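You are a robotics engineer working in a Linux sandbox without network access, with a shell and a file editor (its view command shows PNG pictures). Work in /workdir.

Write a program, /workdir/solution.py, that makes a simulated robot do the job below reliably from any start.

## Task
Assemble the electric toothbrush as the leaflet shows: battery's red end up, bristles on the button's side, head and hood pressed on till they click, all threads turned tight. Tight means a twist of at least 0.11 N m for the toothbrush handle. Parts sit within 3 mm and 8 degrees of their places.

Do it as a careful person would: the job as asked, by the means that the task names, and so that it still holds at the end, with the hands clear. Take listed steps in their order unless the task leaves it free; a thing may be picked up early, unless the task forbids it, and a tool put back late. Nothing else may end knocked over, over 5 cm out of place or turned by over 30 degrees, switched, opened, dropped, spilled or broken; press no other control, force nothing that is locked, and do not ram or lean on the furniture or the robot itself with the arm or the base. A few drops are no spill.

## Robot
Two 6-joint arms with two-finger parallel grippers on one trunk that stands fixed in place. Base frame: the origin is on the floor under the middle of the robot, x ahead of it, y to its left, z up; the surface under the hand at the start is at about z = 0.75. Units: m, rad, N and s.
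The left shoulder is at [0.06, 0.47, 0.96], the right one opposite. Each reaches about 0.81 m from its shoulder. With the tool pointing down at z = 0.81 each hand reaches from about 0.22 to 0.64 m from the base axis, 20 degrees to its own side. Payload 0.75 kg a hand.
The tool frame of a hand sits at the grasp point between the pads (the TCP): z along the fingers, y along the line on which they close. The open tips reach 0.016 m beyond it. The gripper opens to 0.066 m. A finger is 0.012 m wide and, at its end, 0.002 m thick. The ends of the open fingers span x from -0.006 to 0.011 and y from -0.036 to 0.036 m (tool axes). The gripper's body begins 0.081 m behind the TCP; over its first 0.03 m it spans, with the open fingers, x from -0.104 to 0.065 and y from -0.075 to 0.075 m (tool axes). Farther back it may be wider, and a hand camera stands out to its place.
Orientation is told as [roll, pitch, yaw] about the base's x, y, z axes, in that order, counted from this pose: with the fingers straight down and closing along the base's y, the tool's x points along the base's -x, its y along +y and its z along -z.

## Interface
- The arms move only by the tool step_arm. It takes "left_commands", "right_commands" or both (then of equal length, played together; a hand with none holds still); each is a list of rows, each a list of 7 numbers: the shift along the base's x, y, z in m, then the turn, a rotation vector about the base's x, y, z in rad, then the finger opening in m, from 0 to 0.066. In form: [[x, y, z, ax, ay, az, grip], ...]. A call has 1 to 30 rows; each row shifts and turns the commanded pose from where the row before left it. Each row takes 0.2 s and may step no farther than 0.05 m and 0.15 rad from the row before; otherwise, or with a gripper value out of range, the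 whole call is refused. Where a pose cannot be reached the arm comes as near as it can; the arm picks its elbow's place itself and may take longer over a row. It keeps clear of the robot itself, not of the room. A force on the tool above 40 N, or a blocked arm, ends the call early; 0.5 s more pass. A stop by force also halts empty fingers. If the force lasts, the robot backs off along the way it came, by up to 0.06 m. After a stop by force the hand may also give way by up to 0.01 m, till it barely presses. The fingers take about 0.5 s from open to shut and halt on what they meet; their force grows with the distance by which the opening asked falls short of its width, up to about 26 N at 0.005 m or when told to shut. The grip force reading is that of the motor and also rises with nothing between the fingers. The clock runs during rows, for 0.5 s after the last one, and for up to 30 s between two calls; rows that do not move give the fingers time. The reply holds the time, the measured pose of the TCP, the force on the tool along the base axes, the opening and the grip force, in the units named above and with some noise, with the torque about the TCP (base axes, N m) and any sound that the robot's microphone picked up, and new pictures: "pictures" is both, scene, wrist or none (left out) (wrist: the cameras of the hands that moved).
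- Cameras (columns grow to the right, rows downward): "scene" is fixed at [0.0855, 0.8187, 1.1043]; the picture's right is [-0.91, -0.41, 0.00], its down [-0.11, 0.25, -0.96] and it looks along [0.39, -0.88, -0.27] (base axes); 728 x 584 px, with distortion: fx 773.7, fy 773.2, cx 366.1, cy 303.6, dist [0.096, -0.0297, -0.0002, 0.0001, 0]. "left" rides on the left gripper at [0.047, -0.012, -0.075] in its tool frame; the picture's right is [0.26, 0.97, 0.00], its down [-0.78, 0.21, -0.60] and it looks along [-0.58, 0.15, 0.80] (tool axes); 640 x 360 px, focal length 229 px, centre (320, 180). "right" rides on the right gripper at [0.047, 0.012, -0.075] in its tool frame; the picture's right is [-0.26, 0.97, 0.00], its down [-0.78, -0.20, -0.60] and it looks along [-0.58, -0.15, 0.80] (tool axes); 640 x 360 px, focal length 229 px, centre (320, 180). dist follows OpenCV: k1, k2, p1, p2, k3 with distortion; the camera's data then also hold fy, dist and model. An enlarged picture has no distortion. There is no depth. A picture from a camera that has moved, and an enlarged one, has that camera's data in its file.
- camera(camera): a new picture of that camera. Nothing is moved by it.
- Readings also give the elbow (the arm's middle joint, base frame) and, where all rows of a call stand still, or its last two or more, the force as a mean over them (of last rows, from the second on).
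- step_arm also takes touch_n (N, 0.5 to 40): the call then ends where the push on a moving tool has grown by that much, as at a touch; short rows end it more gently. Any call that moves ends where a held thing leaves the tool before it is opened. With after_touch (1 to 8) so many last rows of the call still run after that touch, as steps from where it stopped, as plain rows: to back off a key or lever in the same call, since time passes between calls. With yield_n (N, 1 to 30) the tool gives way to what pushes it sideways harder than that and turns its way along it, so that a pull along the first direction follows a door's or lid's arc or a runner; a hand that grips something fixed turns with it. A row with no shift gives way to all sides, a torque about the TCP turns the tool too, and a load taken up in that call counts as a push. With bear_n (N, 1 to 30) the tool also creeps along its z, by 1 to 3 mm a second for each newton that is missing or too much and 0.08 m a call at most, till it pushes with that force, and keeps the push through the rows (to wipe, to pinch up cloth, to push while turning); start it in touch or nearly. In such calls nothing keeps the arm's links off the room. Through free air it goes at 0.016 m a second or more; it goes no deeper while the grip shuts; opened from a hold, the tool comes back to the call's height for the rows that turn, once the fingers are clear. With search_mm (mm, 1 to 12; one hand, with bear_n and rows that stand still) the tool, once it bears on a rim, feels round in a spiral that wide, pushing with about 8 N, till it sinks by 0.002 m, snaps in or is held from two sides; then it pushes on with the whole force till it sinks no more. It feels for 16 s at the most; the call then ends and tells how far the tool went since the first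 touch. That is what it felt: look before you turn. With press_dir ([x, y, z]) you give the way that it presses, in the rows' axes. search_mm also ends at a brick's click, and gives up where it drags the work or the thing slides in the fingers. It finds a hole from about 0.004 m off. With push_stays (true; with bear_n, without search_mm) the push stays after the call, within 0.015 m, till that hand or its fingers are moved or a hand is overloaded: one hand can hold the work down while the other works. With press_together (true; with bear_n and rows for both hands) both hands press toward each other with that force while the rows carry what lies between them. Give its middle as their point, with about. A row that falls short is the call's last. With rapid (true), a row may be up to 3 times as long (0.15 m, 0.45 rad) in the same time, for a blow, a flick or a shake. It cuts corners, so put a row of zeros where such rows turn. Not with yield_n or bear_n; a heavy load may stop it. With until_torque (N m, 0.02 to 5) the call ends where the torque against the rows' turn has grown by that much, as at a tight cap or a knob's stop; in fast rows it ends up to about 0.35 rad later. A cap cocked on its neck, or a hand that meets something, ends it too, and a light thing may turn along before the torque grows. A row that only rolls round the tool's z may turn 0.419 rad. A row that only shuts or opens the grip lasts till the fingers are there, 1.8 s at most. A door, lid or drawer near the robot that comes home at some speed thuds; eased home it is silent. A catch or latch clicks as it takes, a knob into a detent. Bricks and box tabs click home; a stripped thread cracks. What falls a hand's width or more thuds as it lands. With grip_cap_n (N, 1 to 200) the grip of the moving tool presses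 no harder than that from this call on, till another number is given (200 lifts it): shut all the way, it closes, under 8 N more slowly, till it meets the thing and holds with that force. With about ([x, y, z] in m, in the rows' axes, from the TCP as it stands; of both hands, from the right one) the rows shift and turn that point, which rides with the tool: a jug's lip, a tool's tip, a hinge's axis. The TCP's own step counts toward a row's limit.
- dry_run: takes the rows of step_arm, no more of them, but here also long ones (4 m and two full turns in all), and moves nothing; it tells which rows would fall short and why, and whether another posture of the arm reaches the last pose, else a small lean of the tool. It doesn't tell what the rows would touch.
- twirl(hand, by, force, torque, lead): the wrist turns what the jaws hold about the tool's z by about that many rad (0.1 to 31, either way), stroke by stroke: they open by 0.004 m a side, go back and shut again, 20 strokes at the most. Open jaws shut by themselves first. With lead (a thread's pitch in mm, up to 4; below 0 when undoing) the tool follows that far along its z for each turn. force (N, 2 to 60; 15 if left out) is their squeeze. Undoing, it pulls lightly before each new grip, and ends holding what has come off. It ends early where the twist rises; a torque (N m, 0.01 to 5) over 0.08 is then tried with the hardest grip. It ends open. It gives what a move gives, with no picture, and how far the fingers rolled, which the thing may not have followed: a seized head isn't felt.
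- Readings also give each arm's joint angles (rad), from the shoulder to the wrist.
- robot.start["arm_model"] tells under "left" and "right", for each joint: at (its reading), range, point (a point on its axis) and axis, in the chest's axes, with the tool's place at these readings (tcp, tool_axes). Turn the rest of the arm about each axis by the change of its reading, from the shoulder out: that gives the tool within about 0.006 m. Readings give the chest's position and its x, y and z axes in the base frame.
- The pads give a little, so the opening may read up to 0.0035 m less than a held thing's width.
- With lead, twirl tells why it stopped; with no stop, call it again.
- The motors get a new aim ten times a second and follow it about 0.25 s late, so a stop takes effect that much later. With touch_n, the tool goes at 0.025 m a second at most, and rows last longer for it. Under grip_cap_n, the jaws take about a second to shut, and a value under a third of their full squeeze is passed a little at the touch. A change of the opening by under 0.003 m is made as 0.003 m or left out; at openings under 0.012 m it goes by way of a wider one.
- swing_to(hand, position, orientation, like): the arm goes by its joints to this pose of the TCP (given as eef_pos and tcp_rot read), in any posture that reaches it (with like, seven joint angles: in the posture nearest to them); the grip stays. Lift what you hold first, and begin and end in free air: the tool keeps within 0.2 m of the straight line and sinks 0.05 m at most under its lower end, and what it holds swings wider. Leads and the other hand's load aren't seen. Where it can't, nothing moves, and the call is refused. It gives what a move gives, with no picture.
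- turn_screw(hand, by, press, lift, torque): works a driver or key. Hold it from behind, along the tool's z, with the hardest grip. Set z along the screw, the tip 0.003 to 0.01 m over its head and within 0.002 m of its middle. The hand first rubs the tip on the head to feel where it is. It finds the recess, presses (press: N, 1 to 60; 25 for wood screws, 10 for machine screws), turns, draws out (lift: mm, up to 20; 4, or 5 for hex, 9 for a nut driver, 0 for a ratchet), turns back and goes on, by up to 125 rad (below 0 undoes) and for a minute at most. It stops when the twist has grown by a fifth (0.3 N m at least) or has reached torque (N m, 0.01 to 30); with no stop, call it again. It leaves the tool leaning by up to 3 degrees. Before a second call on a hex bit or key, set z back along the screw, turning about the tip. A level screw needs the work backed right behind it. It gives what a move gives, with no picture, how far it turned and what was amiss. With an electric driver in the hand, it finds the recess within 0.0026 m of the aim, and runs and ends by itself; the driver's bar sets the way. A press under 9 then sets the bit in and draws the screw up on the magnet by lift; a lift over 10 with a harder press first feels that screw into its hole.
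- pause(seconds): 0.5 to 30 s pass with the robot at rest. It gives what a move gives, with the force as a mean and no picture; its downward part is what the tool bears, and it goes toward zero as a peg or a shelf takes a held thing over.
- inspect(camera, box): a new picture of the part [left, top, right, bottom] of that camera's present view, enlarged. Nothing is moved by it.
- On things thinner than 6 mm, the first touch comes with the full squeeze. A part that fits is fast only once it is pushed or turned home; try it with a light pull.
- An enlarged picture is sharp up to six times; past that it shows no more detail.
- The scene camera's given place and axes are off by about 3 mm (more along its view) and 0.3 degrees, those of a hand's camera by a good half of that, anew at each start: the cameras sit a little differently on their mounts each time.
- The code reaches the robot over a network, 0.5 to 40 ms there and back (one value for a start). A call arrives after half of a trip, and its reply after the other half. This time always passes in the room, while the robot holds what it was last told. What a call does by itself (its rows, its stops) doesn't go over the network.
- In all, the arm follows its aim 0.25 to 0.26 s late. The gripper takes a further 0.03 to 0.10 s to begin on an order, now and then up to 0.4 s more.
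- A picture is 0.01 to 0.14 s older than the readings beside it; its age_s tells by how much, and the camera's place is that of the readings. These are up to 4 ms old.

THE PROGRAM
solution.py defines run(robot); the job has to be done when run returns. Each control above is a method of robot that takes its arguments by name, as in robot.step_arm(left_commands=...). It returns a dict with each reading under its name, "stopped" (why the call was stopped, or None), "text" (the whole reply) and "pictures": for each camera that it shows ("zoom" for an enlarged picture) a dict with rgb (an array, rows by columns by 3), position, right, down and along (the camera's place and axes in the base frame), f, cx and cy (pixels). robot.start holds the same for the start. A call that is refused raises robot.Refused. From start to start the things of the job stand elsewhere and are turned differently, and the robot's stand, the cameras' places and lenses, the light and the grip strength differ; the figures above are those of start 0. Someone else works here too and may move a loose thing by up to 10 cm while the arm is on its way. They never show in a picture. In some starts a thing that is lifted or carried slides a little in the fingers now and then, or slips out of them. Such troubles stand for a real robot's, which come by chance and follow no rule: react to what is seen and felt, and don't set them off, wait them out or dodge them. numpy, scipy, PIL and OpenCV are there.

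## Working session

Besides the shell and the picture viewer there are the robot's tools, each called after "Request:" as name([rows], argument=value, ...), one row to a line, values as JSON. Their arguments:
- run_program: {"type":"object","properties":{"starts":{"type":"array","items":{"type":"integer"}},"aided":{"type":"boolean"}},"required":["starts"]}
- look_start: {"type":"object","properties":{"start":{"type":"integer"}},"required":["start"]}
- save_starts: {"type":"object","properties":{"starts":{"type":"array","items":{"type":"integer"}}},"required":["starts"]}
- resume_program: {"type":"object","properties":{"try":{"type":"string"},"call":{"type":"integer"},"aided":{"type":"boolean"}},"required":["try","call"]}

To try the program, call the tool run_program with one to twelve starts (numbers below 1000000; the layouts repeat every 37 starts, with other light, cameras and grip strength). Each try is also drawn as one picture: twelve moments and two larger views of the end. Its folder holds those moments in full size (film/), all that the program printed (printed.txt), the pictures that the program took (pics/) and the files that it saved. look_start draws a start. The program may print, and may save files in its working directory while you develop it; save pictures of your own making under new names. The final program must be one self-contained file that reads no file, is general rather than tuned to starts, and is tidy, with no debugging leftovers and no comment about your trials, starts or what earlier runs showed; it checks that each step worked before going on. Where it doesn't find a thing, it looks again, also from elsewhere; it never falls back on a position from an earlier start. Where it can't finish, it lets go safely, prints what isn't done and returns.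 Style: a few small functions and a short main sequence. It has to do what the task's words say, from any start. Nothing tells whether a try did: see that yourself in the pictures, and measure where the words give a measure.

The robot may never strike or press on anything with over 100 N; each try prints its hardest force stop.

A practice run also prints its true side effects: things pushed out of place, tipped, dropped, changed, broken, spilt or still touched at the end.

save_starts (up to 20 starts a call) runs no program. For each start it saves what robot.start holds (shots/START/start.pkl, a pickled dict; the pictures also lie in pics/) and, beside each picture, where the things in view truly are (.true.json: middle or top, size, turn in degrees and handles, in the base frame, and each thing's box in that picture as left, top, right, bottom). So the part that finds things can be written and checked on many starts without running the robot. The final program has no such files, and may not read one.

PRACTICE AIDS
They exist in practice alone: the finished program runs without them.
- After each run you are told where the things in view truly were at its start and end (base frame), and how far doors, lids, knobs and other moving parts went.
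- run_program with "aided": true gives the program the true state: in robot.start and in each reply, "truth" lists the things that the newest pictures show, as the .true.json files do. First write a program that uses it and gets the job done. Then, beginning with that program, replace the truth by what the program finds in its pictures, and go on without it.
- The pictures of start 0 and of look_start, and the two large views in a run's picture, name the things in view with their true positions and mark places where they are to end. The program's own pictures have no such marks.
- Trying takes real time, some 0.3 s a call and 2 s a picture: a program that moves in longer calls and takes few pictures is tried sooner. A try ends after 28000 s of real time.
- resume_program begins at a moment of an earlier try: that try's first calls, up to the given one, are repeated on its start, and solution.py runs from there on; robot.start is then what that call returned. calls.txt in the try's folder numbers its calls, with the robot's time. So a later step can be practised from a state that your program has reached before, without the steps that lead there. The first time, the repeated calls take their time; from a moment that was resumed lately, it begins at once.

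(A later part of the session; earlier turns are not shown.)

```bash
cd /workdir && cat src/a_geom.py src/e_arm.py src/f_bench.py
```

```text
import functools
import itertools
from collections import namedtuple

import cv2
import numpy as np
from scipy.spatial.transform import Rotation

MM = 1e-3
DEG = np.pi / 180
X, Y, Z = np.eye(3)
DESK = 0.75
RNG = np.random.default_rng(0)


class Mishap(Exception):
    """Something went otherwise than planned."""


class Defeat(Exception):
    """Something went wrong that trying again does not put right."""


# ---------------------------------------------------------------- geometry

def norm(v):
    return np.linalg.norm(v, axis=-1)


def unit(v):
    v = np.asarray(v, float)
    return v / (norm(v)[..., None] + 1e-12)


def turn(rotvec):
    return Rotation.from_rotvec(rotvec).as_matrix()


def rotvec(R):
    return Rotation.from_matrix(R).as_rotvec()


def across(v, axis):
    return v - (v * axis).sum(-1, keepdims=True) * axis


def wrap(a):
    return (a + np.pi) % (2 * np.pi) - np.pi


def heading(a):
    return np.stack([np.cos(a), np.sin(a), 0 * a], -1)


def bearing(v):
    return np.arctan2(v[..., 1], v[..., 0])


def angle(a, b):
    return np.arccos(np.clip((unit(a) * unit(b)).sum(-1), -1, 1))


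def arc(a, b):
    """The shortest rotation that takes direction a to direction b."""
    return turn(unit(np.cross(a, b)) * angle(a, b))


def pose(p=(0, 0, 0), R=np.eye(3)):
    p, R = np.asarray(p, float), np.asarray(R, float)
    T = np.zeros(np.broadcast_shapes(p.shape[:-1], R.shape[:-2]) + (4, 4))
    T[..., :3, :3], T[..., :3, 3], T[..., 3, 3] = R, p, 1
    return T


def moved(T, shift):
    return pose(shift) @ T


def lift(height):
    return pose(Z * height * MM)


def spin(axis, angles):
    angles = np.asarray(angles, float)
    return turn(angles.reshape(-1, 1) * axis).reshape(angles.shape + (3, 3))


def spun(T, angles):
    """T turned round its own z."""
    return T @ pose(R=spin(Z, angles))


def along(p, axis):
    """Poses at p whose z is the given axis."""
    z = unit(axis)
    x = unit(np.cross(np.where(np.abs(z[..., 2:]) > 0.9, Y, Z), z))
    return pose(p, np.stack([x, np.cross(z, x), z], -1))


def inv(T):
    return np.linalg.inv(T)


def place(T, points):
    return np.asarray(points) @ np.swapaxes(T[..., :3, :3], -1, -2) + (
        T[..., :3, 3] if np.ndim(points) == 1 else T[..., None, :3, 3])


def spot(T, height=0.0):
    """The point of a pose's z axis at that height."""
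    return T[..., :3, 3] + height * T[..., :3, 2]


def nudge(T, step, about):
    """T shifted by step[:3] and turned by step[3:] about a point."""
    R = turn(step[..., 3:])
    return pose(about + step[..., :3] - R @ about, R) @ T


def offset(A, B, about):
    """The step for which nudge(B, step, about) is A."""
    D = A @ inv(B)
    return np.r_[place(D, about) - about, rotvec(D[:3, :3])]



# --------------------------------------------------------------------- arms

WIDE = 66 * MM
PLAY = np.array([2, 13, 8, 4, 5, 3]) * 1e-3
SAG = np.array([3, 40, 25, 12, 12, 3]) * 1e-3
STIFFNESS = np.array([150, 220, 220, 60, 130, 20])
BIAS_SPREAD = np.r_[[0.003] * 3, [0.006] * 3, [0.025] * 6, [0.03, 0.03, 0.05, 0.1, 0.1, 0.01], [0.0007] * 3, [0.004] * 3]

# Balls (x, y, z, radius) in the tool's frame; a finger's y counts from its pad.
FINGER_BALLS = np.array([(0.5, 1, 14, 1.7), (7.5, 1, 14, 1.7), (-1, 2.5, 8, 2.8), (8, 2.5, 8, 2.8), (-3, 5, 0, 4.5),
                         (9, 5, 0, 4.5), (-4, 8, -10, 7), (9, 8, -10, 7), (-6, 12, -22, 10), (11, 12, -22, 10),
                         (-8, 16, -36, 14), (14, 16, -36, 14), (-10, 17, -58, 16), (11, 17, -58, 16)]) * MM
HAND_BALLS = np.array([(x, y, -91, 24) for x in (-13, 13) for y in (-60, -30, 0, 30, 60)]
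                      + [(50, -8, -76, 23), (50, 8, -76, 23), (42, 0, -105, 28), (-55, 0, -110, 35), (-87, 0, -110, 38),
                         (0, 0, -125, 42), (0, 0, -165, 48), (0, 0, -205, 52)]) * MM
FINGERTIPS = np.array([(10, 50, 16), (10, -50, 16), (-15, 0, -20)]) * MM
FINGER_HULLS = [np.array(hull) * MM for hull in (
    [(-1, 0, 15), (9, 0, 15), (9, 3, 15), (16, 1, -22), (16.5, 18, -22), (-14, 3, -22), (-14, 18, -22)],
    [(x, y, z) for y in (4, 24) for x, z in ((15, -22), (21, -27), (25, -33), (25.5, -39), (23, -46),
                                             (-14, -22), (-22, -40), (-22, -68), (22, -68))])]


class Refusal(Mishap):
    """The robot did not take an order."""


class Arm(Chain):
    """An arm whose soft joints, and whose readings' errors, are allowed for."""

    def __init__(self, robot, side, mirror):
        super().__init__([0.06, -0.47 * mirror, 0.96], mirror)
        self.robot, self.side, self.grip = robot, side, WIDE
        self.note(robot.start)
        self.aim, self.sag, self.drift = self.reading, np.array([0, -16, -7, 0, 0, 0]) * 1e-3, np.zeros(6)
        self.lens = View(robot.start["pictures"][side])
        self.mount = self.told_mount = self.lens.T = inv(self.reading) @ self.lens.T
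        for hull in self.finger_hulls(pose()):
            self.lens.cover(hull)
        self.bias, self.doubt, self.sightings, self.tweak = 0 * BIAS_SPREAD, np.diag(BIAS_SPREAD ** 2), [], pose()
        self.load = self.hold = self.white = None
        self.clicked = self.knows_fingers = False

    def note(self, reply):
        position, angles, joints, self.gap = (reply[f"{self.side}_{key}"]
                                              for key in ("eef_pos", "tcp_rot", "joint angles", "finger_gap"))
        self.reply, self.q = reply, np.delete(joints, 2)
        self.reading = pose(position, Rotation.from_euler("xyz", angles).as_matrix() @ TOOL_DOWN)

    # What the readings mean

    def model(self, q, bias=None):
        """Where the tool truly is at these joint readings."""
        bias = self.bias if bias is None else bias
        axes, points, T = self.frames(q)
        lever = np.cross(axes, spot(T, -0.1)[..., None, :] - points)[..., 2]
        T = self.tool(q + bias[6:12] + bias[12:18] * lever)
        return nudge(T, bias[:6], self.shoulder) @ pose(bias[18:21], turn(bias[21:]))

    def error(self, q):
        return inv(self.tool(q)) @ self.model(q) @ self.tweak

    @property
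    def T(self):
        return self.reading @ self.error(self.q)

    def reach(self, T, bend=None):
        """The joint readings at which the tool truly is at T; NaN where out of reach."""
        bend = np.sign(self.q[4]) if bend is None else bend
        q = self.solve(T, bend, stretch=True)
        for _ in range(3):
            told = T @ inv(self.error(q))
            q = self.solve(told, bend, stretch=True)
        return self.solve(told, bend)

    def sensitivity(self, q):
        """How the camera's pose follows from each term of the bias."""
        C = self.model(q) @ self.mount
        return np.stack([offset(self.model(q, self.bias + d) @ self.mount, C, C[:3, 3]) * 1e5
                         for d in np.eye(len(self.bias)) * 1e-5], 1)

    def calibrate(self):
        """Fit the bias to all views whose true pose was found."""
        scatter = np.diag(np.repeat([0.6 * MM, 0.12 * DEG], 3) ** 2)
        self.tweak = pose()
        for _ in range(3):
            H, g = np.diag(BIAS_SPREAD ** -2.0), -self.bias / BIAS_SPREAD ** 2
            for view in self.sightings:
                C = view.reading @ self.error(view.q) @ self.mount
                J = self.sensitivity(view.q)
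                weighted = J.T @ inv(inv(view.certainty) + scatter)
                H, g = H + weighted @ J, g + weighted @ offset(view.T, C, C[:3, 3])
            self.doubt = inv(H)
            self.bias = self.bias + self.doubt @ g

    def place_camera(self, view):
        """Give a view of this hand's camera its likely true pose."""
        view.q, view.reading = self.q, view.T @ inv(self.told_mount)
        view.T = view.expected = view.reading @ self.error(self.q) @ self.mount
        view.about = view.T[:3, 3]
        J = self.sensitivity(self.q)
        view.root = np.linalg.cholesky(J @ self.doubt @ J.T + np.diag(np.repeat([MM, 0.25 * DEG], 3) ** 2))

    def trust(self, view):
        """Take the pose found for this view as true, for moves near it."""
        self.tweak = self.tweak @ inv(view.reading @ self.error(view.q)) @ view.T @ inv(self.mount)

    def find_fingers(self, view):
        """Find from the open fingers how the camera sits on the hand."""
        view.free[:], view.maps = 1, {}
        view.expect(self.mount, self.mount[:3, 3], (1.7, 1.7, 1.7, 0.15, 0.15, 0.15))
        if register(view, OPEN_FINGERS, pose()) > 0.5:
            self.mount = self.lens.T = view.T
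            self.knows_fingers = True

    def balls(self, q, gap):
        """Centres and radii of balls that enclose the arm."""
        finger = FINGER_BALLS + (0, gap / 2, 0, 0)
        local = np.vstack([finger, finger * (1, -1, 1, 1), HAND_BALLS])
        joints = self.frames(q)[1]
        forearm = joints[..., 2:3, :] + np.linspace(0, 0.85, 5)[:, None] * (joints[..., 3:4, :] - joints[..., 2:3, :])
        centres = np.concatenate([place(self.model(q) @ self.tweak, local[:, :3]), forearm], -2)
        return centres, np.r_[local[:, 3], [0.06] * 5]

    def finger_hulls(self, T):
        return [place(T, (hull + Y * self.gap / 2) * (1, side, 1)) for hull in FINGER_HULLS for side in (1, -1)]

    # Moving

    def act(self, control, aim, **arguments):
        try:
            self.note(getattr(self.robot, control)(**arguments))
        except self.robot.Refused as refusal:
            raise Refusal(f"the {self.side} arm refused a move: {refusal}")
        self.aim = aim
        self.clicked |= any(sound in str(self.reply.get("heard")) for sound in ("snap", "click"))
        if self.reply["stopped"] or any("out of reach" in key for key in self.reply):
            self.aim = self.reading
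            raise Mishap(f"the {self.side} arm stopped: {self.reply['stopped'] or 'out of reach'}")

    def aimed(self):
        """The joint angles that the motors aim for."""
        return self.q + wrap(self.solve(self.aim, np.sign(self.q[4]), stretch=True) - self.q)

    def lead(self, q, before):
        """The aim that brings the joints to q: past it by their sag, and by their play in the way they go."""
        self.drift = np.where(np.abs(q - before) > 1e-3, np.sign(q - before), self.drift)
        return q + self.sag + PLAY * self.drift

    def learn_sag(self, aim, before):
        went = np.abs(self.q - before) > 3 * PLAY
        self.sag = np.where(went, np.clip(aim - self.q - PLAY * self.drift, -SAG, SAG), self.sag)

    def swing(self, q):
        """Go to a posture with all joints together, in short legs that end with the wrist bent."""
        before, aim = self.q, self.lead(q, self.q)
        way = np.linspace(before, aim, 100, endpoint=False)
        way = way[np.abs(way[:, 4]) > 0.25]
        count = int(np.abs((aim - before) / (0.7, 0.7, 0.9, 1.2, 1.2, 3)).max()) + 1
        for leg in [*way[np.arange(1, count) * len(way) // count], aim]:
            T = self.tool(leg)
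            try:
                self.act("swing_to", T, hand=self.side, position=T[:3, 3].tolist(), like=np.insert(leg, 2, 0).tolist(),
                         orientation=Rotation.from_matrix(T[:3, :3] @ TOOL_DOWN).as_euler("xyz").tolist())
            except Refusal:
                LOG('refused', self.side, q=self.q, to=leg)
                self.steer(leg)
        self.learn_sag(aim, before)

    def steer(self, *aims):
        """Lead the joints' aim evenly through these postures."""
        way = [self.aimed()]
        for aim in aims:
            way += list(np.linspace(way[-1], aim, int(np.abs(aim - way[-1]) @ (18, 18, 12, 8, 8, 7.5)) + 2)[1:])
        self.follow(self.tool(way[1:]))

    def follow(self, aims):
        for first in range(0, len(aims), 30):
            way = [self.aim, *aims[first:first + 30]]
            rows = [[*offset(b, a, a[:3, 3]).round(9).tolist(), self.grip] for a, b in zip(way, way[1:])]
            self.act("step_arm", way[-1], **{self.side + "_commands": rows})

    def glide(self, *goals, pace=8 * MM):
        """Go in straight lines through these true poses."""
        T, q, aims = self.T, self.q, []
        for goal in goals:
            step = offset(goal, T, T[:3, 3])
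            count = int(max(norm(step[:3]) / pace, norm(step[3:]) / 0.08)) + 1
            for following in self.reach(nudge(T, np.linspace(0, step, count + 1)[1:], T[:3, 3])):
                if not np.abs(following - q).max() < 0.5:
                    raise Mishap(f"the {self.side} arm cannot go straight there")
                aims.append(self.lead(following, q))
                q = following
            T = goal
        self.follow(self.tool(aims))

    def shift(self, *steps, pace=8 * MM):
        """Shift the aim without turning it, which the arm follows the most finely."""
        T, aims = self.T, [self.aim]
        told = self.tool(self.reach(moved(T, np.vstack([0 * Z, np.eye(3) * MM]))))[:, :3, 3]
        for step in np.array(steps) @ (told[1:] - told[0]) / MM:
            if not np.isfinite(step).all():
                raise Mishap(f"the {self.side} arm is stretched out")
            count = int(norm(step) / pace) + 1
            aims += list(moved(aims[-1], np.linspace(0, step, count + 1)[1:]))
        self.follow(aims[1:])

    def miss(self, T, point):
        return place(T, point) - place(self.T, point)

    def advance(self, T, point, way, stride, give=6 * MM, within=np.inf):
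        """Go step by step along the way till a point of the tool is at its place in T. Go slowly while it is not
        within that distance of its line, and ease off if it is held up."""
        lag, miss = 0, self.miss(T, point)
        for _ in range(60):
            left = miss @ way
            if left < 0.7 * MM:
                return
            step = min(left, stride if norm(across(miss, way)) < within else stride / 6)
            self.shift(way * step + 0.7 * across(miss, way))
            miss = self.miss(T, point)
            lag = max(lag + step - 1.15 * (left - miss @ way), 0)
            if lag > give or lag > give / 3 and self.reply[self.side + "_force"] @ way < -20:
                return self.shift(-way * lag)

    def approach(self, T, point, way, within):
        """Bring a point of the tool to its place in T, arriving along the way, so that friction acts alike."""
        for _ in range(3):
            self.glide(moved(T, -way * 32 * MM), moved(T, -way * 20 * MM))
            self.advance(moved(T, -way * 8 * MM), point, way, 3 * MM, 12 * MM)
            self.advance(T, point, way, 2.5 * MM, 5 * MM, 0.7 * within)
            if norm(across(self.miss(T, point), way)) < within:
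                break

    def bear(self, posture, force, point):
        """The aim that adds to a posture's aim a push straight down at a point of the tool."""
        T = self.tool(self.q)
        wrench = np.r_[-Z, np.cross(T[:3, :3] @ point, -Z)]
        return posture + np.multiply.outer(force, wrench @ self.jacobian(self.q) / STIFFNESS)

    def relaxed(self):
        """The aim at which the arm stays where it is and presses on nothing."""
        return self.q + self.sag

    def push(self, force):
        """Push straight down till the force reads that much. Gives the aim."""
        aim = self.relaxed()
        self.steer(aim)
        for _ in range(8):
            lack = force - self.reply[self.side + "_force"][2]
            if lack > 1.5:
                aim = self.bear(aim, min(0.7 * lack, 10), 0 * Z)
                self.steer(aim)
        return aim

    def roll(self, aim, by):
        """Roll the wrist round the tool's z from this aim. Gives the twist that it takes toward the end."""
        twists = []
        for share in (0.4, 0.5, 0.6, 0.7, 0.8, 0.9, 1):
            self.steer(aim + np.eye(6)[5] * self.mirror * by * share)
            twists.append(-np.sign(by) * (self.reply[self.side + "_moment"] @ self.reading[:3, 2]))
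        LOG('roll', '', twists)
        return np.mean(twists)

    def fingers(self, opening):
        self.grip = float(np.clip(opening, 0, WIDE))
        self.follow([self.aim])


# ------------------------------------------------- the bench and ways over it

BOARDS = ("battery board", "head board")
LANDMARKS = ("leaflet", *BOARDS)
STAND = [(pose((0, 0, 0.6)), np.array([0.19, 0.7, 0.24]), 0)] + [
    (pose((0.06, y, 0.9)), Z * 0.1, 0.09) for y in (0.47, -0.47)]
PARKED = np.array([0.2, -0.35, 1.75, 0, 1.5, 0.2])
SIGHT = unit([-0.18, 0, 1])


def distance(solids, points):
    """How far each point is from the nearest solid."""
    least = np.full(points.shape[:-1], np.inf)
    for T, half, radius in solids:
        a, b, c = np.moveaxis(np.abs((points - T[:3, 3]) @ T[:3, :3]) - half, -1, 0)
        side = np.hypot(np.maximum(a, 0), np.maximum(b, 0)) + np.minimum(np.maximum(a, b), 0) - radius
        least = np.minimum(least, np.hypot(np.maximum(side, 0), np.maximum(c, 0)) + np.minimum(np.maximum(side, c), 0))
    return least


def core(shape, count=7):
    """Points on a part's axis, from end to end."""
    return np.linspace(0, shape.height, count)[:, None] * Z


def envelope(shape, T, low=0, high=np.inf):
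    """Points round a part, between two heights."""
    heights = np.linspace(max(low, 0), min(high, shape.height), 3)[:, None, None]
    return place(T, (heights * Z + shape.radius * 1.1 * heading(np.arange(6) * np.pi / 3)).reshape(-1, 3))


def awkwardness(q):
    """A cost for postures near the joints' limits, a stretched elbow or a straight wrist; inf beyond them."""
    cost = (0.3 * q[..., 3] ** 2 + 0.03 * q[..., 5] ** 2 + 8 * np.maximum(0.7 - np.abs(q[..., 4]), 0) ** 2
            + 2 * np.maximum(1.0 - q[..., 2], 0) ** 2)
    allowed = ((q > LOW + 0.1) & (q < HIGH - 0.1)).all(-1) & (q[..., 2] > 0.55) & (np.abs(q[..., 4]) > 0.25)
    return np.where(allowed, cost, np.inf)


def postures(arm, T):
    """The easier of the two postures for each true pose, and its cost."""
    q = np.stack([arm.reach(T, bend) for bend in (1, -1)])
    cost = awkwardness(q)
    return np.where((cost[0] <= cost[1])[..., None], *q), cost.min(0)


class Bench:
    """The arms and what is known of the things before them."""

    def __init__(self, robot):
        self.robot = robot
        self.arms = [Arm(robot, "left", -1), Arm(robot, "right", 1)]
        self.shapes, self.at, self.scene_fix = dict(SHAPES), {}, pose()
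        self.built, self.unexplored, self.mishaps = {"foot": 0}, 0.1, 0

    def note_seat(self, name, height):
        """Count a part as belonging to the toothbrush, which goes by the foot's name, at this height (mm)."""
        self.built[name] = height
        members = [(SHAPES[part], lift(z)) for part, z in self.built.items() if part != "battery" or name == part]
        self.shapes["foot"] = Group(members, max(T[2, 3] + shape.height for shape, T in members) / MM, 17.45)

    def holder(self, name):
        return next((arm for arm in self.arms if arm.load == name), None)

    def free_arms(self):
        return [arm for arm in self.arms if not arm.load]

    def other(self, arm):
        return self.arms[arm is self.arms[0]]

    def group(self, names):
        return Group([(self.shapes[name], T) for name, T in self.at.items() if name in names])

    def room(self, points, skip=()):
        """How far each point is from the things, and from the desk with the unexplored height over it."""
        solids = STAND + self.group(set(self.at) - set(skip)).solids
        return np.minimum(distance(solids, points), points[..., 2] - DESK - self.unexplored)

    def clearance(self, arm, q, gap, skip=()):
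        """How far the arm is from all things in each posture; its body is counted a little larger."""
        centres, radii = arm.balls(q, gap)
        return (self.room(centres, skip) - radii - np.clip(radii - 8 * MM, 0, 4 * MM)).min(-1)

    def leeway(self, arm, q):
        """The clearance with the arm's load and the other arm counted in."""
        least = self.clearance(arm, q, arm.gap)
        if arm.load:
            shape = self.shapes[arm.load]
            axis = place(arm.model(q) @ arm.tweak @ arm.hold, core(shape))
            least = np.minimum(least, self.room(axis).min(-1) - shape.radius)
        return np.minimum(least, self.between_arms(arm, q))

    def between_arms(self, arm, q):
        (mine, r), (theirs, s) = arm.balls(q, arm.gap), self.other(arm).balls(self.other(arm).q, WIDE)
        return (norm(mine[..., r > 0.012, None, :] - theirs[s > 0.012]) - s[s > 0.012] - r[r > 0.012, None]).min(
            (-1, -2)) - 0.03

    def route(self, arm, goal):
        """Postures that lead to the goal by the lowest clear way, or None."""
        ends = np.array([arm.q, goal])
        tools, spare = arm.model(ends), self.leeway(arm, ends)

        def clear(a, b):
            q = np.linspace(a, b, int(np.abs(a - b).max() / 0.035) + 3)
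            away = norm(arm.model(q)[:, None, :3, 3] - tools[:, :3, 3])
            return (self.leeway(arm, q) > np.minimum((spare - 2 * MM + 0.2 * away).min(1), 20 * MM)).all()

        def detours(q, T):
            inward = unit(across(arm.shoulder - T[:3, 3], Z))
            steps = np.array([Z * up + inward * back for up in (0.03, 0.06, 0.1, 0.15, 0.22) for back in (0, 0.06, 0.15)])
            ways = zip(norm(steps), arm.reach(moved(T, steps), np.sign(q[4])))
            return [(0, q)] + [(c, w) for c, w in ways if np.isfinite(awkwardness(w)) and clear(q, w)]

        if self.between_arms(arm, goal) < 0:
            return None
        if clear(*ends):
            return [goal]
        outs, ins = (detours(q, T) for q, T in zip(ends, tools))
        for _, a, b in sorted(((c + d, a, b) for c, a in outs for d, b in ins), key=lambda way: way[0]):
            if clear(a, b):
                return [q for q in (a, b) if np.abs(q - ends).max(1).min() > 0] + [goal]

    def travel(self, arm, goal):
        if np.isnan(goal).any():
            raise Mishap(f"the {arm.side} arm does not reach there")
        way = self.route(arm, goal)
        if way is None and np.abs(self.other(arm).q - PARKED).max() > 0.1 and goal is not PARKED:
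            self.travel(self.other(arm), PARKED)
            way = self.route(arm, goal)
        if way is None:
            raise Mishap(f"the {arm.side} arm has no clear way")
        for q in way:
            arm.swing(q)

    def area(self, step):
        """A grid over the desk in front of the leaflet and beside it."""
        grid = np.mgrid[-0.46:0.46:step, -0.34:0:step, :1].reshape(3, -1).T
        points = place(self.at["leaflet"], grid)
        return points[distance(self.group(["leaflet"]).solids, points + Z * 5 * MM) > 3 * MM]

    def viewpoints(self, arm, points, near, far, count=600):
        """Clear postures from which the hand's camera sees one of the points above its fingers, and their costs."""
        point = RNG.choice(np.reshape(points, (-1, 3)), count)
        swing, tilt, roll, away = RNG.uniform((-1.2, -0.2, -np.pi, near), (1.2, 1.5, np.pi, far), (count, 4)).T
        R = spin(Z, bearing(point - arm.shoulder) + swing) @ spin(Y, -tilt) @ TOOL_DOWN @ spin(Z, roll)
        sight = unit(SIGHT + RNG.normal(size=(count, 3)) * 0.07) * away[:, None]
        q, cost = postures(arm, pose(point, R) @ pose(-arm.mount[:3, 3] - sight))
        q, cost = q[cost < 2], cost[cost < 2]
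        clear = self.clearance(arm, q, WIDE) > 0.025
        return q[clear], cost[clear]

    def in_sight(self, arm, eyes, point, skip):
        """Whether nothing but the skipped things lies between the point and each eye."""
        line = point + np.linspace(0.08, 1, 24)[:, None] * (eyes[:, None] - point)
        other = self.other(arm)
        centres, radii = other.balls(other.q, other.gap)
        return (self.room(line, skip) > MM).all(1) & (norm(line[:, :, None] - centres) > radii).all((1, 2))

    def watch(self, arm, region, near, far, merit, skip):
        """Bring the hand's camera to where it sees a region of points from the direction of most merit."""
        point = region.mean(0)
        q, cost = self.viewpoints(arm, point, near, far, 3000)
        tools = arm.model(q)
        eyes = place(tools, arm.mount[:3, 3])
        shown = arm.lens.pixels(arm.lens.project(place(inv(tools), region)))[2].mean(1)
        cost += 0.2 * np.abs(q - arm.q).max(1) - merit(eyes - point) - 4 * shown
        cost += 2 * ~self.in_sight(arm, eyes, point, skip) + 10 * (self.between_arms(arm, q) < 0.02)
        self.travel_to_any(arm, q[np.argsort(cost)[:4]])

    def travel_to_any(self, arm, goals):
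        for goal in goals:
            try:
                return self.travel(arm, goal)
            except Mishap:
                pass
        raise Mishap(f"the {arm.side} arm found no place to look from")

    # Pictures

    def picture(self, arm=None, region=None):
        """A view from a hand's camera, or the scene camera; enlarged to a region of points, or None if it misses it."""
        camera = arm.side if arm else "scene"
        if region is None:
            view = View(self.robot.camera(camera=camera)["pictures"][camera])
        else:
            lens, in_hand = arm.lens, place(inv(arm.T), region)
            uv = np.clip(lens.project(in_hand), 0, lens.size)
            if lens.depth(in_hand).max() < 0 or np.ptp(uv, axis=0).min() == 0:
                return None
            half = lens.size / 2 * np.clip(((np.ptp(uv, axis=0) + 10) / lens.size).max(), 1 / 6, 1)
            middle = np.clip((uv.min(0) + uv.max(0)) / 2, half, lens.size - half)
            box = np.rint(np.r_[middle - half, middle + half]).astype(int).tolist()
            view = View(self.robot.inspect(camera=camera, box=box)["pictures"]["zoom"], arm.white)
        if arm:
            arm.place_camera(view)
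        else:
            view.told = view.T
            view.T = view.expected = self.scene_fix @ view.T
        self.cover_arms(view, arm, np.inf if region is None else view.depth(region.mean(0)))
        return view

    def cover_arms(self, view, owner, depth):
        ring = heading(np.arange(10) * np.pi / 5) @ view.T[:3, :3].T
        for arm in self.arms:
            if arm is owner:
                hulls = arm.finger_hulls(view.T @ inv(arm.mount))
            else:
                hulls = [c + r * ring for c, r in zip(*arm.balls(arm.q, arm.gap)) if r > 15 * MM] + arm.finger_hulls(arm.T)
                hulls = [hull for hull in hulls if view.depth(hull.mean(0)) < depth]
            for hull in hulls:
                view.cover(hull)
```

```bash
cd /workdir && cat src/g_find.py src/h_survey.py src/i_parts.py src/m_main.py dev/dbg.py
```

```text
# ----------------------------------------------------------- finding things

TEAL, WOOD, ORANGE, RED = (0.64, -0.3, 0.01), (0.81, 0.11, 0.15), (0.65, 0.28, 0.21), (0.65, 0.38, 0.04)
PINE, BLACK = (0.55, -0.17, 0), (0.48, 0.01, 0.02)
WHITE, IVORY, GLASS = (1, 0.01, 0.03), (0.88, 0.04, 0.05), (0.89, -0.04, 0.03)
# Where a thing has which tone: a point (mm), how far out from it toward the eye, and the tone.
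SWATCHES = {
    "leaflet": [((x, -94 + up / 2, 3 + up * 0.866), 0, tone) for x, up, tone in (
        (-165, 165, TEAL), (-135, 165, TEAL), (-150, 190, TEAL), (109, 63, PINE), (191, 63, PINE), (150, 22, PINE),
        (150, 104, PINE), (-180, 50, WHITE), (-80, 50, WHITE), (20, 160, WHITE), (120, 220, WHITE))],
    "battery board": [((x, y, 8), 0, WOOD) for x in (-55, 0, 55) for y in (-25, 25)],
    "head board": [((x, y, 8), 0, WOOD) for x in (-80, -25, 25, 80) for y in (-25, 25)],
    "foot": [((0, 0, z), 15.5, TEAL) for z in (8, 16)],
    "battery": [((0, 0, 8), 7, BLACK), ((0, 0, 24), 7, BLACK), ((0, 0, 41), 7, RED), ((0, 0, 45), 7, RED)],
    "handle": [((0, 0, z), 13, WHITE) for z in (10, 35, 68)],
    "ring": [((0, 0, z), 8, ORANGE) for z in (3, 6)],
    "head": [((0, 0, 8), 6, IVORY), ((0, 0, 20), 4, IVORY), ((0, -3, 55), 3, (0.78, -0.07, -0.04))],
    "hood": [((0, 0, z), 12, GLASS) for z in (12, 42, 72)],
}
HOMES = {"battery": ("battery board", (-35, 0, 8)), "handle": ("battery board", (35, 0, 8)),
         "ring": ("head board", (-60, 0, 16)), "head": ("head board", (0, 0, 8)), "hood": ("head board", (60, 0, 8))}


def likeness(views, name, poses):
    """How well the pictures' colours suit the thing at each pose, from 0 to 1."""
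    total = count = 0
    for view in views:
        for point, radius, tone in SWATCHES[name]:
            point = place(poses, np.array(point) * MM)
            point = point + radius * MM * unit(across(view.T[:3, 3] - point, poses[:, :3, 2]))
            u, v, seen = view.pixels(view.project(point))
            total = total + seen * np.exp(-0.5 * norm((view.tone[v, u] - tone) / (0.22, 0.09, 0.07)) ** 2)
            count = count + seen
    return total / (count + 0.5)


def ground(bench, points):
    """The points set down on the desk, or on the board that is there."""
    planks = [bench.group([name]).solids[0] for name in BOARDS if name in bench.at]
    flat = points * (1, 1, 0) + Z * DESK
    return flat + Z * 8 * MM * (distance(planks, flat + Z * 7 * MM) < MM)[..., None]


def home(bench, name):
    board, point = HOMES[name]
    return bench.at[board] @ pose(np.array(point) * MM)


def at_home(bench, name, T):
    return T[2, 2] > 0.9 and norm((spot(T) - spot(home(bench, name)))[:2]) < 12 * MM


def standing(bench, name, points):
    if name == "leaflet":
        return pose(points[:, None], spin(Z, np.arange(-114, -65, 3) * DEG)).reshape(-1, 4, 4)
    if name in LANDMARKS:
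        return pose(points[:, None], spin(Z, np.arange(0, 360, 6) * DEG)).reshape(-1, 4, 4)
    return pose(ground(bench, points))


def lying(bench, name, points):
    shape = SHAPES[name]
    half = heading(np.arange(0, 360, 10) * DEG) * shape.height / 2
    middle = ground(bench, points)[:, None]
    a, b = (ground(bench, middle + side * half) for side in (-1, 1))
    for end in (a, b):
        end[..., 2] = np.maximum(end[..., 2], middle[..., 2]) + shape.radius
    return along(a, b - a).reshape(-1, 4, 4)


def busy(views, points, radius):
    """How much edge the views show round each point."""
    total = count = 0
    for view in views:
        edges = view.edge_maps(6).max(0).astype(np.float32)
        u, v, seen = view.pixels(view.project(points))
        size = int(2 * radius * view.f / max(np.median(view.depth(points)), 0.1)) + 1
        total, count = total + cv2.blur(edges, (size, size))[v, u] * seen, count + seen
    return total / (count + 0.5)


def best_of(poses, scores, count):
    return poses[np.argsort(-scores)[:count]]


def candidates(bench, name, views, points):
    """The likeliest poses of a thing over these points of the desk, each unlike those before."""
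    shape, pale = bench.shapes[name], name in ("handle", "head", "hood")
    poses = standing(bench, name, points)
    if name in HOMES:
        lively = busy(views, ground(bench, points) + Z * shape.radius, 1.3 * shape.radius)
        poses = np.concatenate([poses, lying(bench, name, best_of(points, lively, 1800))])
    others = set(bench.at) - {name} - set(BOARDS * (name not in LANDMARKS))
    poses = poses[distance(bench.group(others).solids, spot(poses, min(shape.height / 2, 0.04))) > 4 * MM]
    poses = best_of(poses, likeness(views, name, poses), len(poses) // (3 if pale else 20) + 200)
    if name == "head":
        poses = best_of(poses, rate(views, shape, poses, 8), 1000)
        poses = spun(poses[:, None], np.arange(8) * np.pi / 4).reshape(-1, 4, 4)
    poses = best_of(poses, rate(views, shape, poses, 8) * np.sqrt(likeness(views, name, poses)), 600)
    marks = [(0, 0, 0), (0, 0, shape.height), (shape.radius * (name in LANDMARKS), 0, 0)]
    while len(poses):
        yield poses[0]
        poses = poses[norm(place(poses, marks) - place(poses[0], marks)).max(1) > max(12 * MM, shape.radius / 4)]


def resting(bench, name, T, across_mm, tilt):
    """A guess for a thing that rests near a pose."""
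    shape = bench.shapes[name]
    if T[2, 2] > 0.9:
        return Guess(T, spot(T), (across_mm, across_mm, 0.3, 0.1, 0.1, tilt), shape)
    return Guess(T, spot(T, shape.height / 2), (across_mm, across_mm, 3, tilt, tilt, tilt), shape)


def find(bench, name, views, points, hints=()):
    """Scores with the poses at which the views may show a thing, the best first; the hinted poses are favoured."""
    results = []
    for k, T in enumerate([*hints, *itertools.islice(candidates(bench, name, views, points), 9)]):
        body = resting(bench, name, T, 4, 2 if name in LANDMARKS else 6)
        score = hunt(views, body, 300, 1, 5) * np.sqrt(likeness(views, name, body.T[None])[0])
        results.append((score * (1.35 if k < len(hints) else 1), body.T))
    return sorted(results, key=lambda result: -result[0])


def places(bench, name, views, last):
    """Where a loose part may be, the likeliest first, given the pose at which it was last."""
    shape, found = SHAPES[name], []
    for score, T in find(bench, name, views, bench.area(5 * MM), [home(bench, name), *last]):
        if at_home(bench, name, T):
            T = home(bench, name)
        if score > 0.15 and all(norm(place(T, core(shape, 2)) - place(U, core(shape, 2))).max() > 0.02 for U in found):
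            LOG('find', name, score, at=spot(T, shape.height / 2) * 1e3, axis=T[:3, 2])
            found.append(T)
    return found[:5]


# ------------------------------------------------------------ getting to know

def take_bearings(bench, arm):
    """A wide view, which also teaches the arm its errors if the landmarks are found in it."""
    view = bench.picture(arm)
    landmarks = bench.group(LANDMARKS + ("foot",))
    body = Guess(pose(), view.about, (1e-3,) * 6, landmarks)
    if register(view, landmarks, pose(), 2500) > 0.25:
        adjust([view], [body], (2,))
        arm.sightings = arm.sightings[-11:] + [view]
        arm.calibrate()
        arm.white = np.median([view.white for view in arm.sightings])
        return view


def scan(bench, arm, count):
    """Go to postures that differ and that show the most of the desk, and yield at each."""
    points = bench.area(0.03)
    interest = np.exp(-(norm(points - arm.shoulder) / 0.8) ** 6) * (1 + 3 * (points[:, 0] < bench.at["leaflet"][0, 3] - 0.09))
    visited = np.empty((0, 6))
    for _ in range(count):
        q, cost = bench.viewpoints(arm, points[interest > np.median(interest)], bench.unexplored + 0.16, bench.unexplored + 0.28)
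        in_hand = place(inv(arm.model(q)), points)
        shown = arm.lens.pixels(arm.lens.project(in_hand))[2] * np.minimum(0.33 / norm(in_hand - arm.mount[:3, 3]), 1) ** 2
        gain = shown @ interest
        novelty = norm((q[:, None] - visited) * (2, 1, 1, 1, 1, 0.3)).min(1, initial=1.3)
        best = np.argsort(0.5 * cost - 3 * gain / gain.max() - novelty)[:3]
        bench.travel_to_any(arm, q[best])
        interest, visited = interest * (1 - 0.7 * shown[best[0]]), np.vstack([visited, arm.q])
        yield


def grid(xs, ys, step):
    return np.mgrid[slice(*xs, step), slice(*ys, step), :1].reshape(3, -1).T + Z * DESK


def spot_landmarks(bench, views):
    """Note the leaflet, the boards and the foot where the views show them. Tells whether enough was found."""
    before, bench.at = bench.at.get("foot", pose()), {}
    score, T = find(bench, "leaflet", views, grid((0.4, 0.85), (-0.35, 0.45), 0.011))[0]
    LOG('landmark', 'leaflet', score, at=spot(T) * 1e3)
    if score < 0.24:
        return False
    bench.at["leaflet"] = T
    pairs = itertools.product(*(find(bench, name, views, bench.area(8 * MM)) for name in BOARDS))
    pair = max(pairs, key=lambda p: p[0][0] + p[1][0] - (norm(spot(p[0][1]) - spot(p[1][1])) < 0.12))
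    LOG('landmark', 'boards', [p[0] for p in pair], at=[spot(p[1]) * 1e3 for p in pair])
    bench.at.update({name: T for name, (score, T) in zip(BOARDS, pair) if score > 0.24})
    if not bench.holder("foot"):
        score, T = find(bench, "foot", views, bench.area(4 * MM))[0]
        LOG('landmark', 'foot', score, at=spot(T) * 1e3)
        if score > 0.24:
            bench.at["foot"] = pose(spot(T), before[:3, :3])
    return len(bench.at) > 2


def fit_together(bench, views):
    bodies = {name: resting(bench, name, T, 4, 1) for name, T in bench.at.items()}
    adjust(views, list(bodies.values()), (5, 4, 4, 3, 3, 2.5, 2, 2, 2))
    bench.at = {name: body.T for name, body in bodies.items()}


def park(bench):
    for arm in bench.arms:
        bench.travel(arm, PARKED)


def survey(bench):
    """Look the bench over from several places, which also calibrates the arms. Gives the views."""
    bench.unexplored = max(0.1, bench.shapes["foot"].height)
    bench.at = {name: T for name, T in bench.at.items() if name not in HOMES}
    if "leaflet" not in bench.at and not spot_landmarks(bench, [bench.picture()]):
        park(bench)
        if not spot_landmarks(bench, [bench.picture()]):
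            raise Mishap("the leaflet and the boards are not to be seen")
    views = []
    for arm in bench.free_arms():
        arm.fingers(WIDE)
        for _ in scan(bench, arm, 5):
            if not arm.knows_fingers:
                arm.find_fingers(bench.picture(arm, place(arm.T, FINGERTIPS)))
            views.append(take_bearings(bench, arm))
        bench.travel(arm, PARKED)
    views = [view for view in views if view] + [bench.picture()]
    fit_together(bench, views)
    spot_landmarks(bench, views)
    if len(bench.at) + bool(bench.holder("foot")) < 4:
        raise Mishap("the leaflet, a board or the foot is not to be seen")
    fit_together(bench, views)
    bench.scene_fix = views[-1].T @ inv(views[-1].told)
    for arm in bench.arms:
        arm.calibrate()
    return views


# ------------------------------------------------------ keeping track of parts

FAIR, CLEAR = 0.33, 0.47


def end_for_end(shape, T):
    return T @ pose(Z * shape.height, spin(X, np.pi))


def respin(views, body, span):
    """Try the head at spins up to so many degrees off, as its tufts also fit one row aside. Gives the support."""
    fits = []
    for T in spun(body.T, np.arange(-span, span + 1, 3) * DEG):
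        trial = Guess(T, spot(T, 20 * MM), (0.6, 0.6, 1, 1, 1, 1), body.shape)
        fits.append((adjust(views, [trial], (5, 4, 3, 2.5, 2, 2), cameras=False)[0], trial.T))
    supports, poses = zip(*fits)
    LOG('respin', '', [max(supports), np.median(supports)], by=3 * np.argmax(supports) - span)
    if max(supports) > np.median(supports) + 0.06:
        body.T = poses[np.argmax(supports)]
    return max(supports)


def sight(bench, arm, name):
    """Fit a resting thing in an enlarged picture. Gives the support and the view."""
    view = bench.picture(arm, envelope(bench.shapes[name], bench.at[name]))
    if view is None:
        return 0, None
    fits = []
    for across_mm, tilt in ((3, 4), (2, 10), (7, 4)):
        view.T, body = view.expected, resting(bench, name, bench.at[name], across_mm, tilt)
        support, = match([view], [body])
        if name == "head":
            support = respin([view], body, 45)
        fits.append((support * (name == "foot" or likeness([view], name, body.T[None])[0] > 0.2), body.T, view.T))
        if fits[-1][0] > CLEAR:
            break
    support, T, view.T = max(fits, key=lambda fit: fit[0])
    LOG('sight', name, view, [Guess(T, spot(T), 1, body.shape)], [fit[0] for fit in fits])
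    if support > FAIR:
        bench.at[name] = T
    return support, view


def find_open_end(bench, views):
    """Fit the hood both ways round and take the better. Gives by how much it is better."""
    T, fits = bench.at["hood"], []
    for U in (T, end_for_end(SHAPES["hood"], T)):
        body = resting(bench, "hood", U, 2, 3)
        fits.append((np.mean([hunt([view], body, 1000) for view in views]), body))
    (worse, _), (better, body) = sorted(fits, key=lambda fit: fit[0])
    adjust(views, [body], (8, 6, 4, 3, 2, 2))
    LOG('ends', 'hood', views[-1], [body], [better, worse])
    bench.at["hood"] = body.T
    return better - worse


def examine(bench, name):
    """Look closely at a loose part; at a lying hood from several sides, to tell its ends apart. Gives the support."""
    arm = min(bench.free_arms(), key=lambda arm: norm(arm.shoulder - spot(bench.at[name])))
    best, views = 0, []
    for _ in range(4):
        T = bench.at[name]
        before = [view.T[:3, 3] - spot(T) for view in views]
        bench.watch(arm, envelope(SHAPES[name], T), 0.16, 0.24, lambda d: 1.5 * norm(across(unit(d), T[:3, 2])) ** 2 + np.min(
            [angle(d, b) for b in before] + [0 * d[:, 0] + 0.8], 0) * 2, [name])
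        support, view = sight(bench, arm, name)
        best, views = max(best, support), views + [view] * (support > FAIR)
        if name != "hood" or not views or at_home(bench, name, bench.at[name]):
            break
        if find_open_end(bench, views) > 0.035 and len(views) > 1:
            break
    return best


def search(bench, name, poses):
    """Examine these places till one clearly shows the part; else take the best, if it is fair."""
    best, found = FAIR, {}
    for bench.at[name] in poses:
        support, T = examine(bench, name), bench.at.pop(name)
        if support > best:
            best, found = support, {name: T}
        if best > CLEAR:
            break
    bench.at.update(found)


# ------------------------------------------------------------------- the job

def withdraw(bench, arm):
    """Get a hand away from things after a mishap; it keeps a part that it still holds."""
    name = arm.load
    if name:
        arm.fingers(0)
        down = "foot" in bench.at and (on_toothbrush(bench, arm.T @ arm.hold) or np.inf) < PARTS[name].stops[-1] + 2.7
        if grips_it(arm, name) and not down:
            return rise(arm, np.clip(bench.shapes["foot"].height + 25 * MM - tip_height(arm) * MM, MM, 0.12))
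        bench.at[name] = arm.T @ arm.hold
    if name or bench.clearance(arm, arm.q, arm.gap) < 20 * MM:
        let_go(arm, 16)


def look_on_toothbrush(bench, name):
    """See whether a part has stayed on the toothbrush."""
    arm = wrist_arm(bench)
    T = bench.at[name] = bench.at["foot"] @ lift(PARTS[name].seat)
    bench.watch(arm, joint_region(bench, name, T), 0.18, 0.28, lambda d: -2 * unit(d)[:, 2], ["foot", name])
    stand_by(bench, arm, name, T)
    try:
        accept(bench, arm, name)
    except Mishap:
        del bench.at[name]


def take_stock(bench):
    """Find everything anew."""
    last = {name: T for name, T in bench.at.items() if name in HOMES}
    above = [name for name, T in last.items() if norm((spot(T) - spot(bench.at.get("foot", pose())))[:2]) < 12 * MM]
    views = survey(bench)
    SAVE(bench, views)
    for name in above:
        bench.unexplored = 0.04
        look_on_toothbrush(bench, name)
    likely = {}
    for name in SEARCH_ORDER:
        if name not in {**bench.built, **bench.at} and not bench.holder(name):
            likely[name] = places(bench, name, views, [last[name]] if name in last.keys() - above else [])
            bench.at.update(zip([name], likely[name]))
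    bench.unexplored = 0
    views.clear()
    for name, poses in likely.items():
        search(bench, name, poses)


def recover(bench, keep):
    """Get the hands clear, find everything anew, and put down what is held unless it is to be kept."""
    for arm in bench.arms:
        withdraw(bench, arm)
    take_stock(bench)
    for arm in bench.arms:
        if arm.load not in (None, keep):
            unload(bench, arm)


def persevere(bench, step, *names):
    """Do a step; after a mishap, take stock and try it again. Tells whether it got done."""
    for bench.mishaps in range(7):
        try:
            if bench.mishaps:
                recover(bench, keep=names[0] if names and bench.mishaps % 2 else None)
            step(bench, *names)
            return True
        except Defeat as defeat:
            print(f"Giving up: {defeat}")
            break
        except Exception as mishap:
            TRACE(bench, mishap)
            print(f"Mishap: {mishap}")
    return False


def clear_hands(bench):
    for arm in bench.arms:
        if arm.load:
            unload(bench, arm)
    park(bench)


SEARCH_ORDER = ("ring", "battery", "handle", "head", "hood")
STEPS = [("finding the parts", take_stock), ("standing the foot", place_foot),
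         ("putting the battery in", fit_part, "battery"), ("putting the handle on", fit_part, "handle"),
         ("screwing the handle tight", screw_tight), ("putting the ring on", fit_part, "ring"),
         ("pressing the head on", fit_part, "head"), ("pressing the hood on", fit_part, "hood")]
import pickle, glob, json, sys, time
np.set_printoptions(precision=3, suppress=True, linewidth=200)
def bright(rgb): return np.clip((rgb[:,:,::-1]/max(np.percentile(rgb,98),20))**.75*255,0,255).astype('uint8').copy()
def overlay(view,items,zoom=1,im=None,r=12):
    im=bright(view.rgb) if im is None else im
    im[view.free==0,0]=90
    if zoom!=1: im=cv2.resize(im,None,fx=zoom,fy=zoom,interpolation=cv2.INTER_CUBIC)
    for shape,T in items:
        _,uv,n,seen=(a[0] for a in trace(view,shape,T[None]))
        if seen.sum()==0: continue
        miss,clear=view.nearest_edges(uv[seen],n[seen],2.5)
        for p,m,c in zip(uv[seen],miss,clear):
            cv2.circle(im,tuple(np.round(((p+.5)*zoom-.5)*16).astype(int).tolist()),r,(0,255,0) if c>.25 and abs(m)<1.5 else (0,0,255),-1,cv2.LINE_AA,4)
    return im
def tile(ims,cols,path,size=None):
    if size: ims=[cv2.resize(i,None,fx=min(size[0]/i.shape[1],size[1]/i.shape[0]),fy=min(size[0]/i.shape[1],size[1]/i.shape[0]),interpolation=cv2.INTER_AREA) for i in ims]
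    H=max(i.shape[0] for i in ims); W=max(i.shape[1] for i in ims)
    ims=[np.pad(i,((0,H-i.shape[0]),(0,W-i.shape[1]),(0,0))) for i in ims]; ims+=[ims[0]*0]*(-len(ims)%cols)
    cv2.imwrite(path,np.vstack([np.hstack(ims[i:i+cols]) for i in range(0,len(ims),cols)]))
NAMES={'toothbrush leaflet':'leaflet','battery board':'battery board','brush head board':'head board','toothbrush foot':'foot','toothbrush battery':'battery','toothbrush handle':'handle','colour ring':'ring','brush head':'head','toothbrush hood':'hood'}
def truth(s):
    th={}
    for c in ('scene','left','right'):
        for t in json.load(open(f'/workdir/shots/{s%37}/pics/000_{c}.true.json'))['things']: 
            if t['name'] in NAMES: th[NAMES[t['name']]]=t
    return th
def tpose(t): return pose([*t['centre'][:2],t['centre'][2]-t['size'][2]/2],turn(Z*t['yaw']*DEG))
read=lambda r,h: pose(r[h+'_eef_pos'],Rotation.from_euler('xyz',r[h+'_tcp_rot']).as_matrix()@TOOL_DOWN)
def freeze(v): return {k:x for k,x in v.__dict__.items() if k not in('tone','maps','unclaimed')}
def thaw(d):
    T=d['T']; v=View(dict(rgb=d['rgb'],f=d['f'],cx=d['centre'][0]+.5,cy=d['centre'][1]+.5,position=T[:3,3],right=T[:3,0],down=T[:3,1],along=T[:3,2]),d.get('white'))
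    v.__dict__.update({k:x for k,x in d.items() if k not in('grain',)}); return v
def grid_near(c,r,s): return grid((c[0]-r,c[0]+r),(c[1]-r,c[1]+r),s)
class Counted:
    def __init__(s,robot): s.r=robot; s.n=0; s.Refused=robot.Refused; s.start=robot.start
    def __getattr__(s,k):
        f=getattr(s.r,k)
        def g(**a):
            s.n+=1; s.last=f(**a); return s.last
        return g
View.__getstate__=freeze
View.__setstate__=lambda s,d: s.__dict__.update(thaw(d).__dict__)
import copyreg, traceback
def _pk(o): return dict(o.__dict__)
def keep(bench,tag):
    r=bench.robot; d=dict(at=bench.at,scene_fix=bench.scene_fix,n=r.n,more={k:v for k,v in bench.__dict__.items() if k not in('robot','arms','shapes','at','scene_fix','fixed','dbg')},
        arms=[{k:(v if k!='sightings' else [dict(T=x.T,reading=x.reading,q=x.q,certainty=x.certainty,white=getattr(x,'white',150)) for x in v]) for k,v in a.__dict__.items() if k not in('robot','lens','reply')}|{'lens':freeze(a.lens)} for a in bench.arms])
    pickle.dump(d,open(f'keep_{tag}.pkl','wb')); say(f'[{tag} @{r.n} t={time.process_time():.0f} {__import__("resource").getrusage(0).ru_maxrss//1024}MB]')
def restore(robot,path):
    import types
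    d=pickle.load(open(path,'rb')); b=Bench.__new__(Bench); b.robot=robot; b.shapes=dict(SHAPES); b.at=d['at']; b.scene_fix=d['scene_fix']; b.unexplored=0; b.mishaps=0; b.arms=[]; b.__dict__.update(d['more']); robot.n=d['n']
    for x in d['arms']:
        a=Arm.__new__(Arm); a.white=160; a.__dict__.update(x); a.robot=robot; a.lens=thaw(x['lens']); a.sightings=[types.SimpleNamespace(**s) for s in x['sightings']]; a.note(robot.start); b.arms.append(a)
    if not hasattr(b,'built'): b.built={'foot':0}
    for a in b.arms: a.__dict__.setdefault('clicked',False); a.__dict__.setdefault('knows_fingers',True)
    if len(b.built)>1: b.note_seat(*list(b.built.items())[-1])
    return b
def guarded(f):
    def run(robot):
        try: f(Counted(robot))
        except Exception as e: print('EXC',repr(e)[:300],[(t.name,t.lineno) for t in traceback.extract_tb(e.__traceback__)[-5:]])
    return run
def save_views(path,views,extra=None): pickle.dump(([freeze(v) for v in views],extra),open(path,'wb'))
def load_views(path):
    V,x=pickle.load(open(path,'rb')); return [thaw(v) for v in V],x
PICS=[]; QUIET=set()
def LOG(tag,name,view=None,bodies=(),value=None,**kw):
    if view is not None and not isinstance(view,View): view,value=None,view
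    f=lambda v: np.round(np.array(v,float),2 if np.abs(v).max()<1.001 else 1).tolist()
    if view is not None:
        n=len(PICS); PICS.append(1)
        im=overlay(view,[(b.shape,b.T) for b in bodies],r=14); cv2.putText(im,f'{n} {tag} {name}',(5,20),0,.7,(0,255,255),2); cv2.imwrite(f'v{n:03d}.jpg',im)
        pickle.dump((freeze(view),[(b.T,b.expected) for b in bodies]),open(f'v{n:03d}.pkl','wb'))
    open('log.txt','a').write(' '.join([str(len(PICS)-1) if view is not None else '-',tag,name]+([str(f(value))] if value is not None else [])+[f'{k}={f(v)}'.replace(' ','') for k,v in kw.items()])+'\n')

_adv=Arm.advance
def _advance(s,T,point,way,*a,**k):
    L=[]; f=s.shift
    def sh(*x,**y):
        f(*x,**y); m=s.miss(T,point)*1e3; L.append(f'{m@way:.1f}/{norm(across(m,way)):.1f}')
    s.shift=sh
    try: return _adv(s,T,point,way,*a,**k)
    finally: del s.shift; open('log.txt','a').write('   adv '+' '.join(L)+'\n')
Arm.advance=_advance
_act=Arm.act
def _act2(s,control,aim,**k):
    try: return _act(s,control,aim,**k)
    finally:
        x={a:b for a,b in s.reply.items() if not a.startswith(('left','right','chest','time_s','text','pictures','truth','stops so')) and b}
        if x: open('log.txt','a').write(f'   !{s.robot.n} {control} {x}\n')
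Arm.act=_act2
def peek(bench,arm,tag,low=0,high=.2):
    st=bench.shapes['foot']; v=bench.picture(arm,place(bench.at['foot'],np.array([(x,y,z) for x in(-.02,.02) for y in(-.02,.02) for z in(low,high)])))
    LOG(tag,'',v,[])
def true_now(bench,*names):
    r=bench.robot.camera(camera='scene'); open('log.txt','a').write('   truth '+str([(NAMES[t['name']],t['centre'],t['yaw'],t['tilt']) for t in r['truth'] if NAMES.get(t['name']) in names])+'\n')

def say(*a): open('log.txt','a').write('   '+' '.join(str(x) for x in a)+'\n')
def which(robot): return min(range(37),key=lambda s: sum(norm(np.array(t['centre'])-truth(s).get(NAMES[t['name']],t)['centre']) for t in robot.start.get('truth',[]) if t['name'] in NAMES and 'board' in t['name'] or 'leaflet' in t['name']))
def tail(r): return r['text'].split('chest axes')[-1][62:500].replace('\n',' ')
def resume(robot):
    import os
    q=np.r_[tuple(np.delete(robot.start[s+'_joint angles'],2) for s in('left','right'))]; best=[]
    for f in sorted(glob.glob('/workdir/runs/*/keep_*.pkl'),key=os.path.getmtime,reverse=True)[:60]:
        d=pickle.load(open(f,'rb'))
        best.append((np.abs(np.r_[d['arms'][0]['q'],d['arms'][1]['q']]-q).sum()+len(best)*1e-6,f))
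    e,f=min(best); print('from',f[14:],round(e,3)); return restore(robot,f)

KEEP=keep
def true_all(bench,tag):
    r=bench.robot.camera(camera='scene')
    if 'truth' in r: say('TRUTH',tag,' '.join(f"{NAMES[t['name']]}{[round(c*1e3) for c in t['centre']]}y{t['yaw']:.0f}t{t['tilt']}".replace(' ','') for t in r['truth'] if NAMES.get(t['name']) in PARTS))

def SAVE(bench,views): save_views(f'views{bench.robot.n}.pkl',views,bench.at)
def TRACE(bench,e):
    say('MISHAP',f'@{bench.robot.n}',repr(e)[:200],' '.join(f'{t.name}:{t.lineno}' for t in traceback.extract_tb(e.__traceback__)[1:][-6:])); true_all(bench,'mishap'); keep(bench,f'm{bench.robot.n}')
    bench.total=getattr(bench,'total',0)+1
    if bench.total>=LIMIT or not isinstance(e,Mishap) and bench.total>=2: raise SystemError('enough')
LIMIT=5
def steps(bench,first=0,last=99):
    for k,(what,*step) in enumerate(STEPS):
        if first<=k<=last:
            bench.step=k
            if k: keep(bench,f's{k}')
            print(f'{k}@{bench.robot.n}',end=' ')
            if not persevere(bench,*step): print('FAILED',what); break
            true_all(bench,what)
            if k==0: say('AT',{n:(spot(T,SHAPES[n].height/2)*1e3).round().astype(int).tolist() for n,T in bench.at.items() if n in PARTS})
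    else: print('DONE')
    keep(bench,'end'); clear_hands(bench)
```

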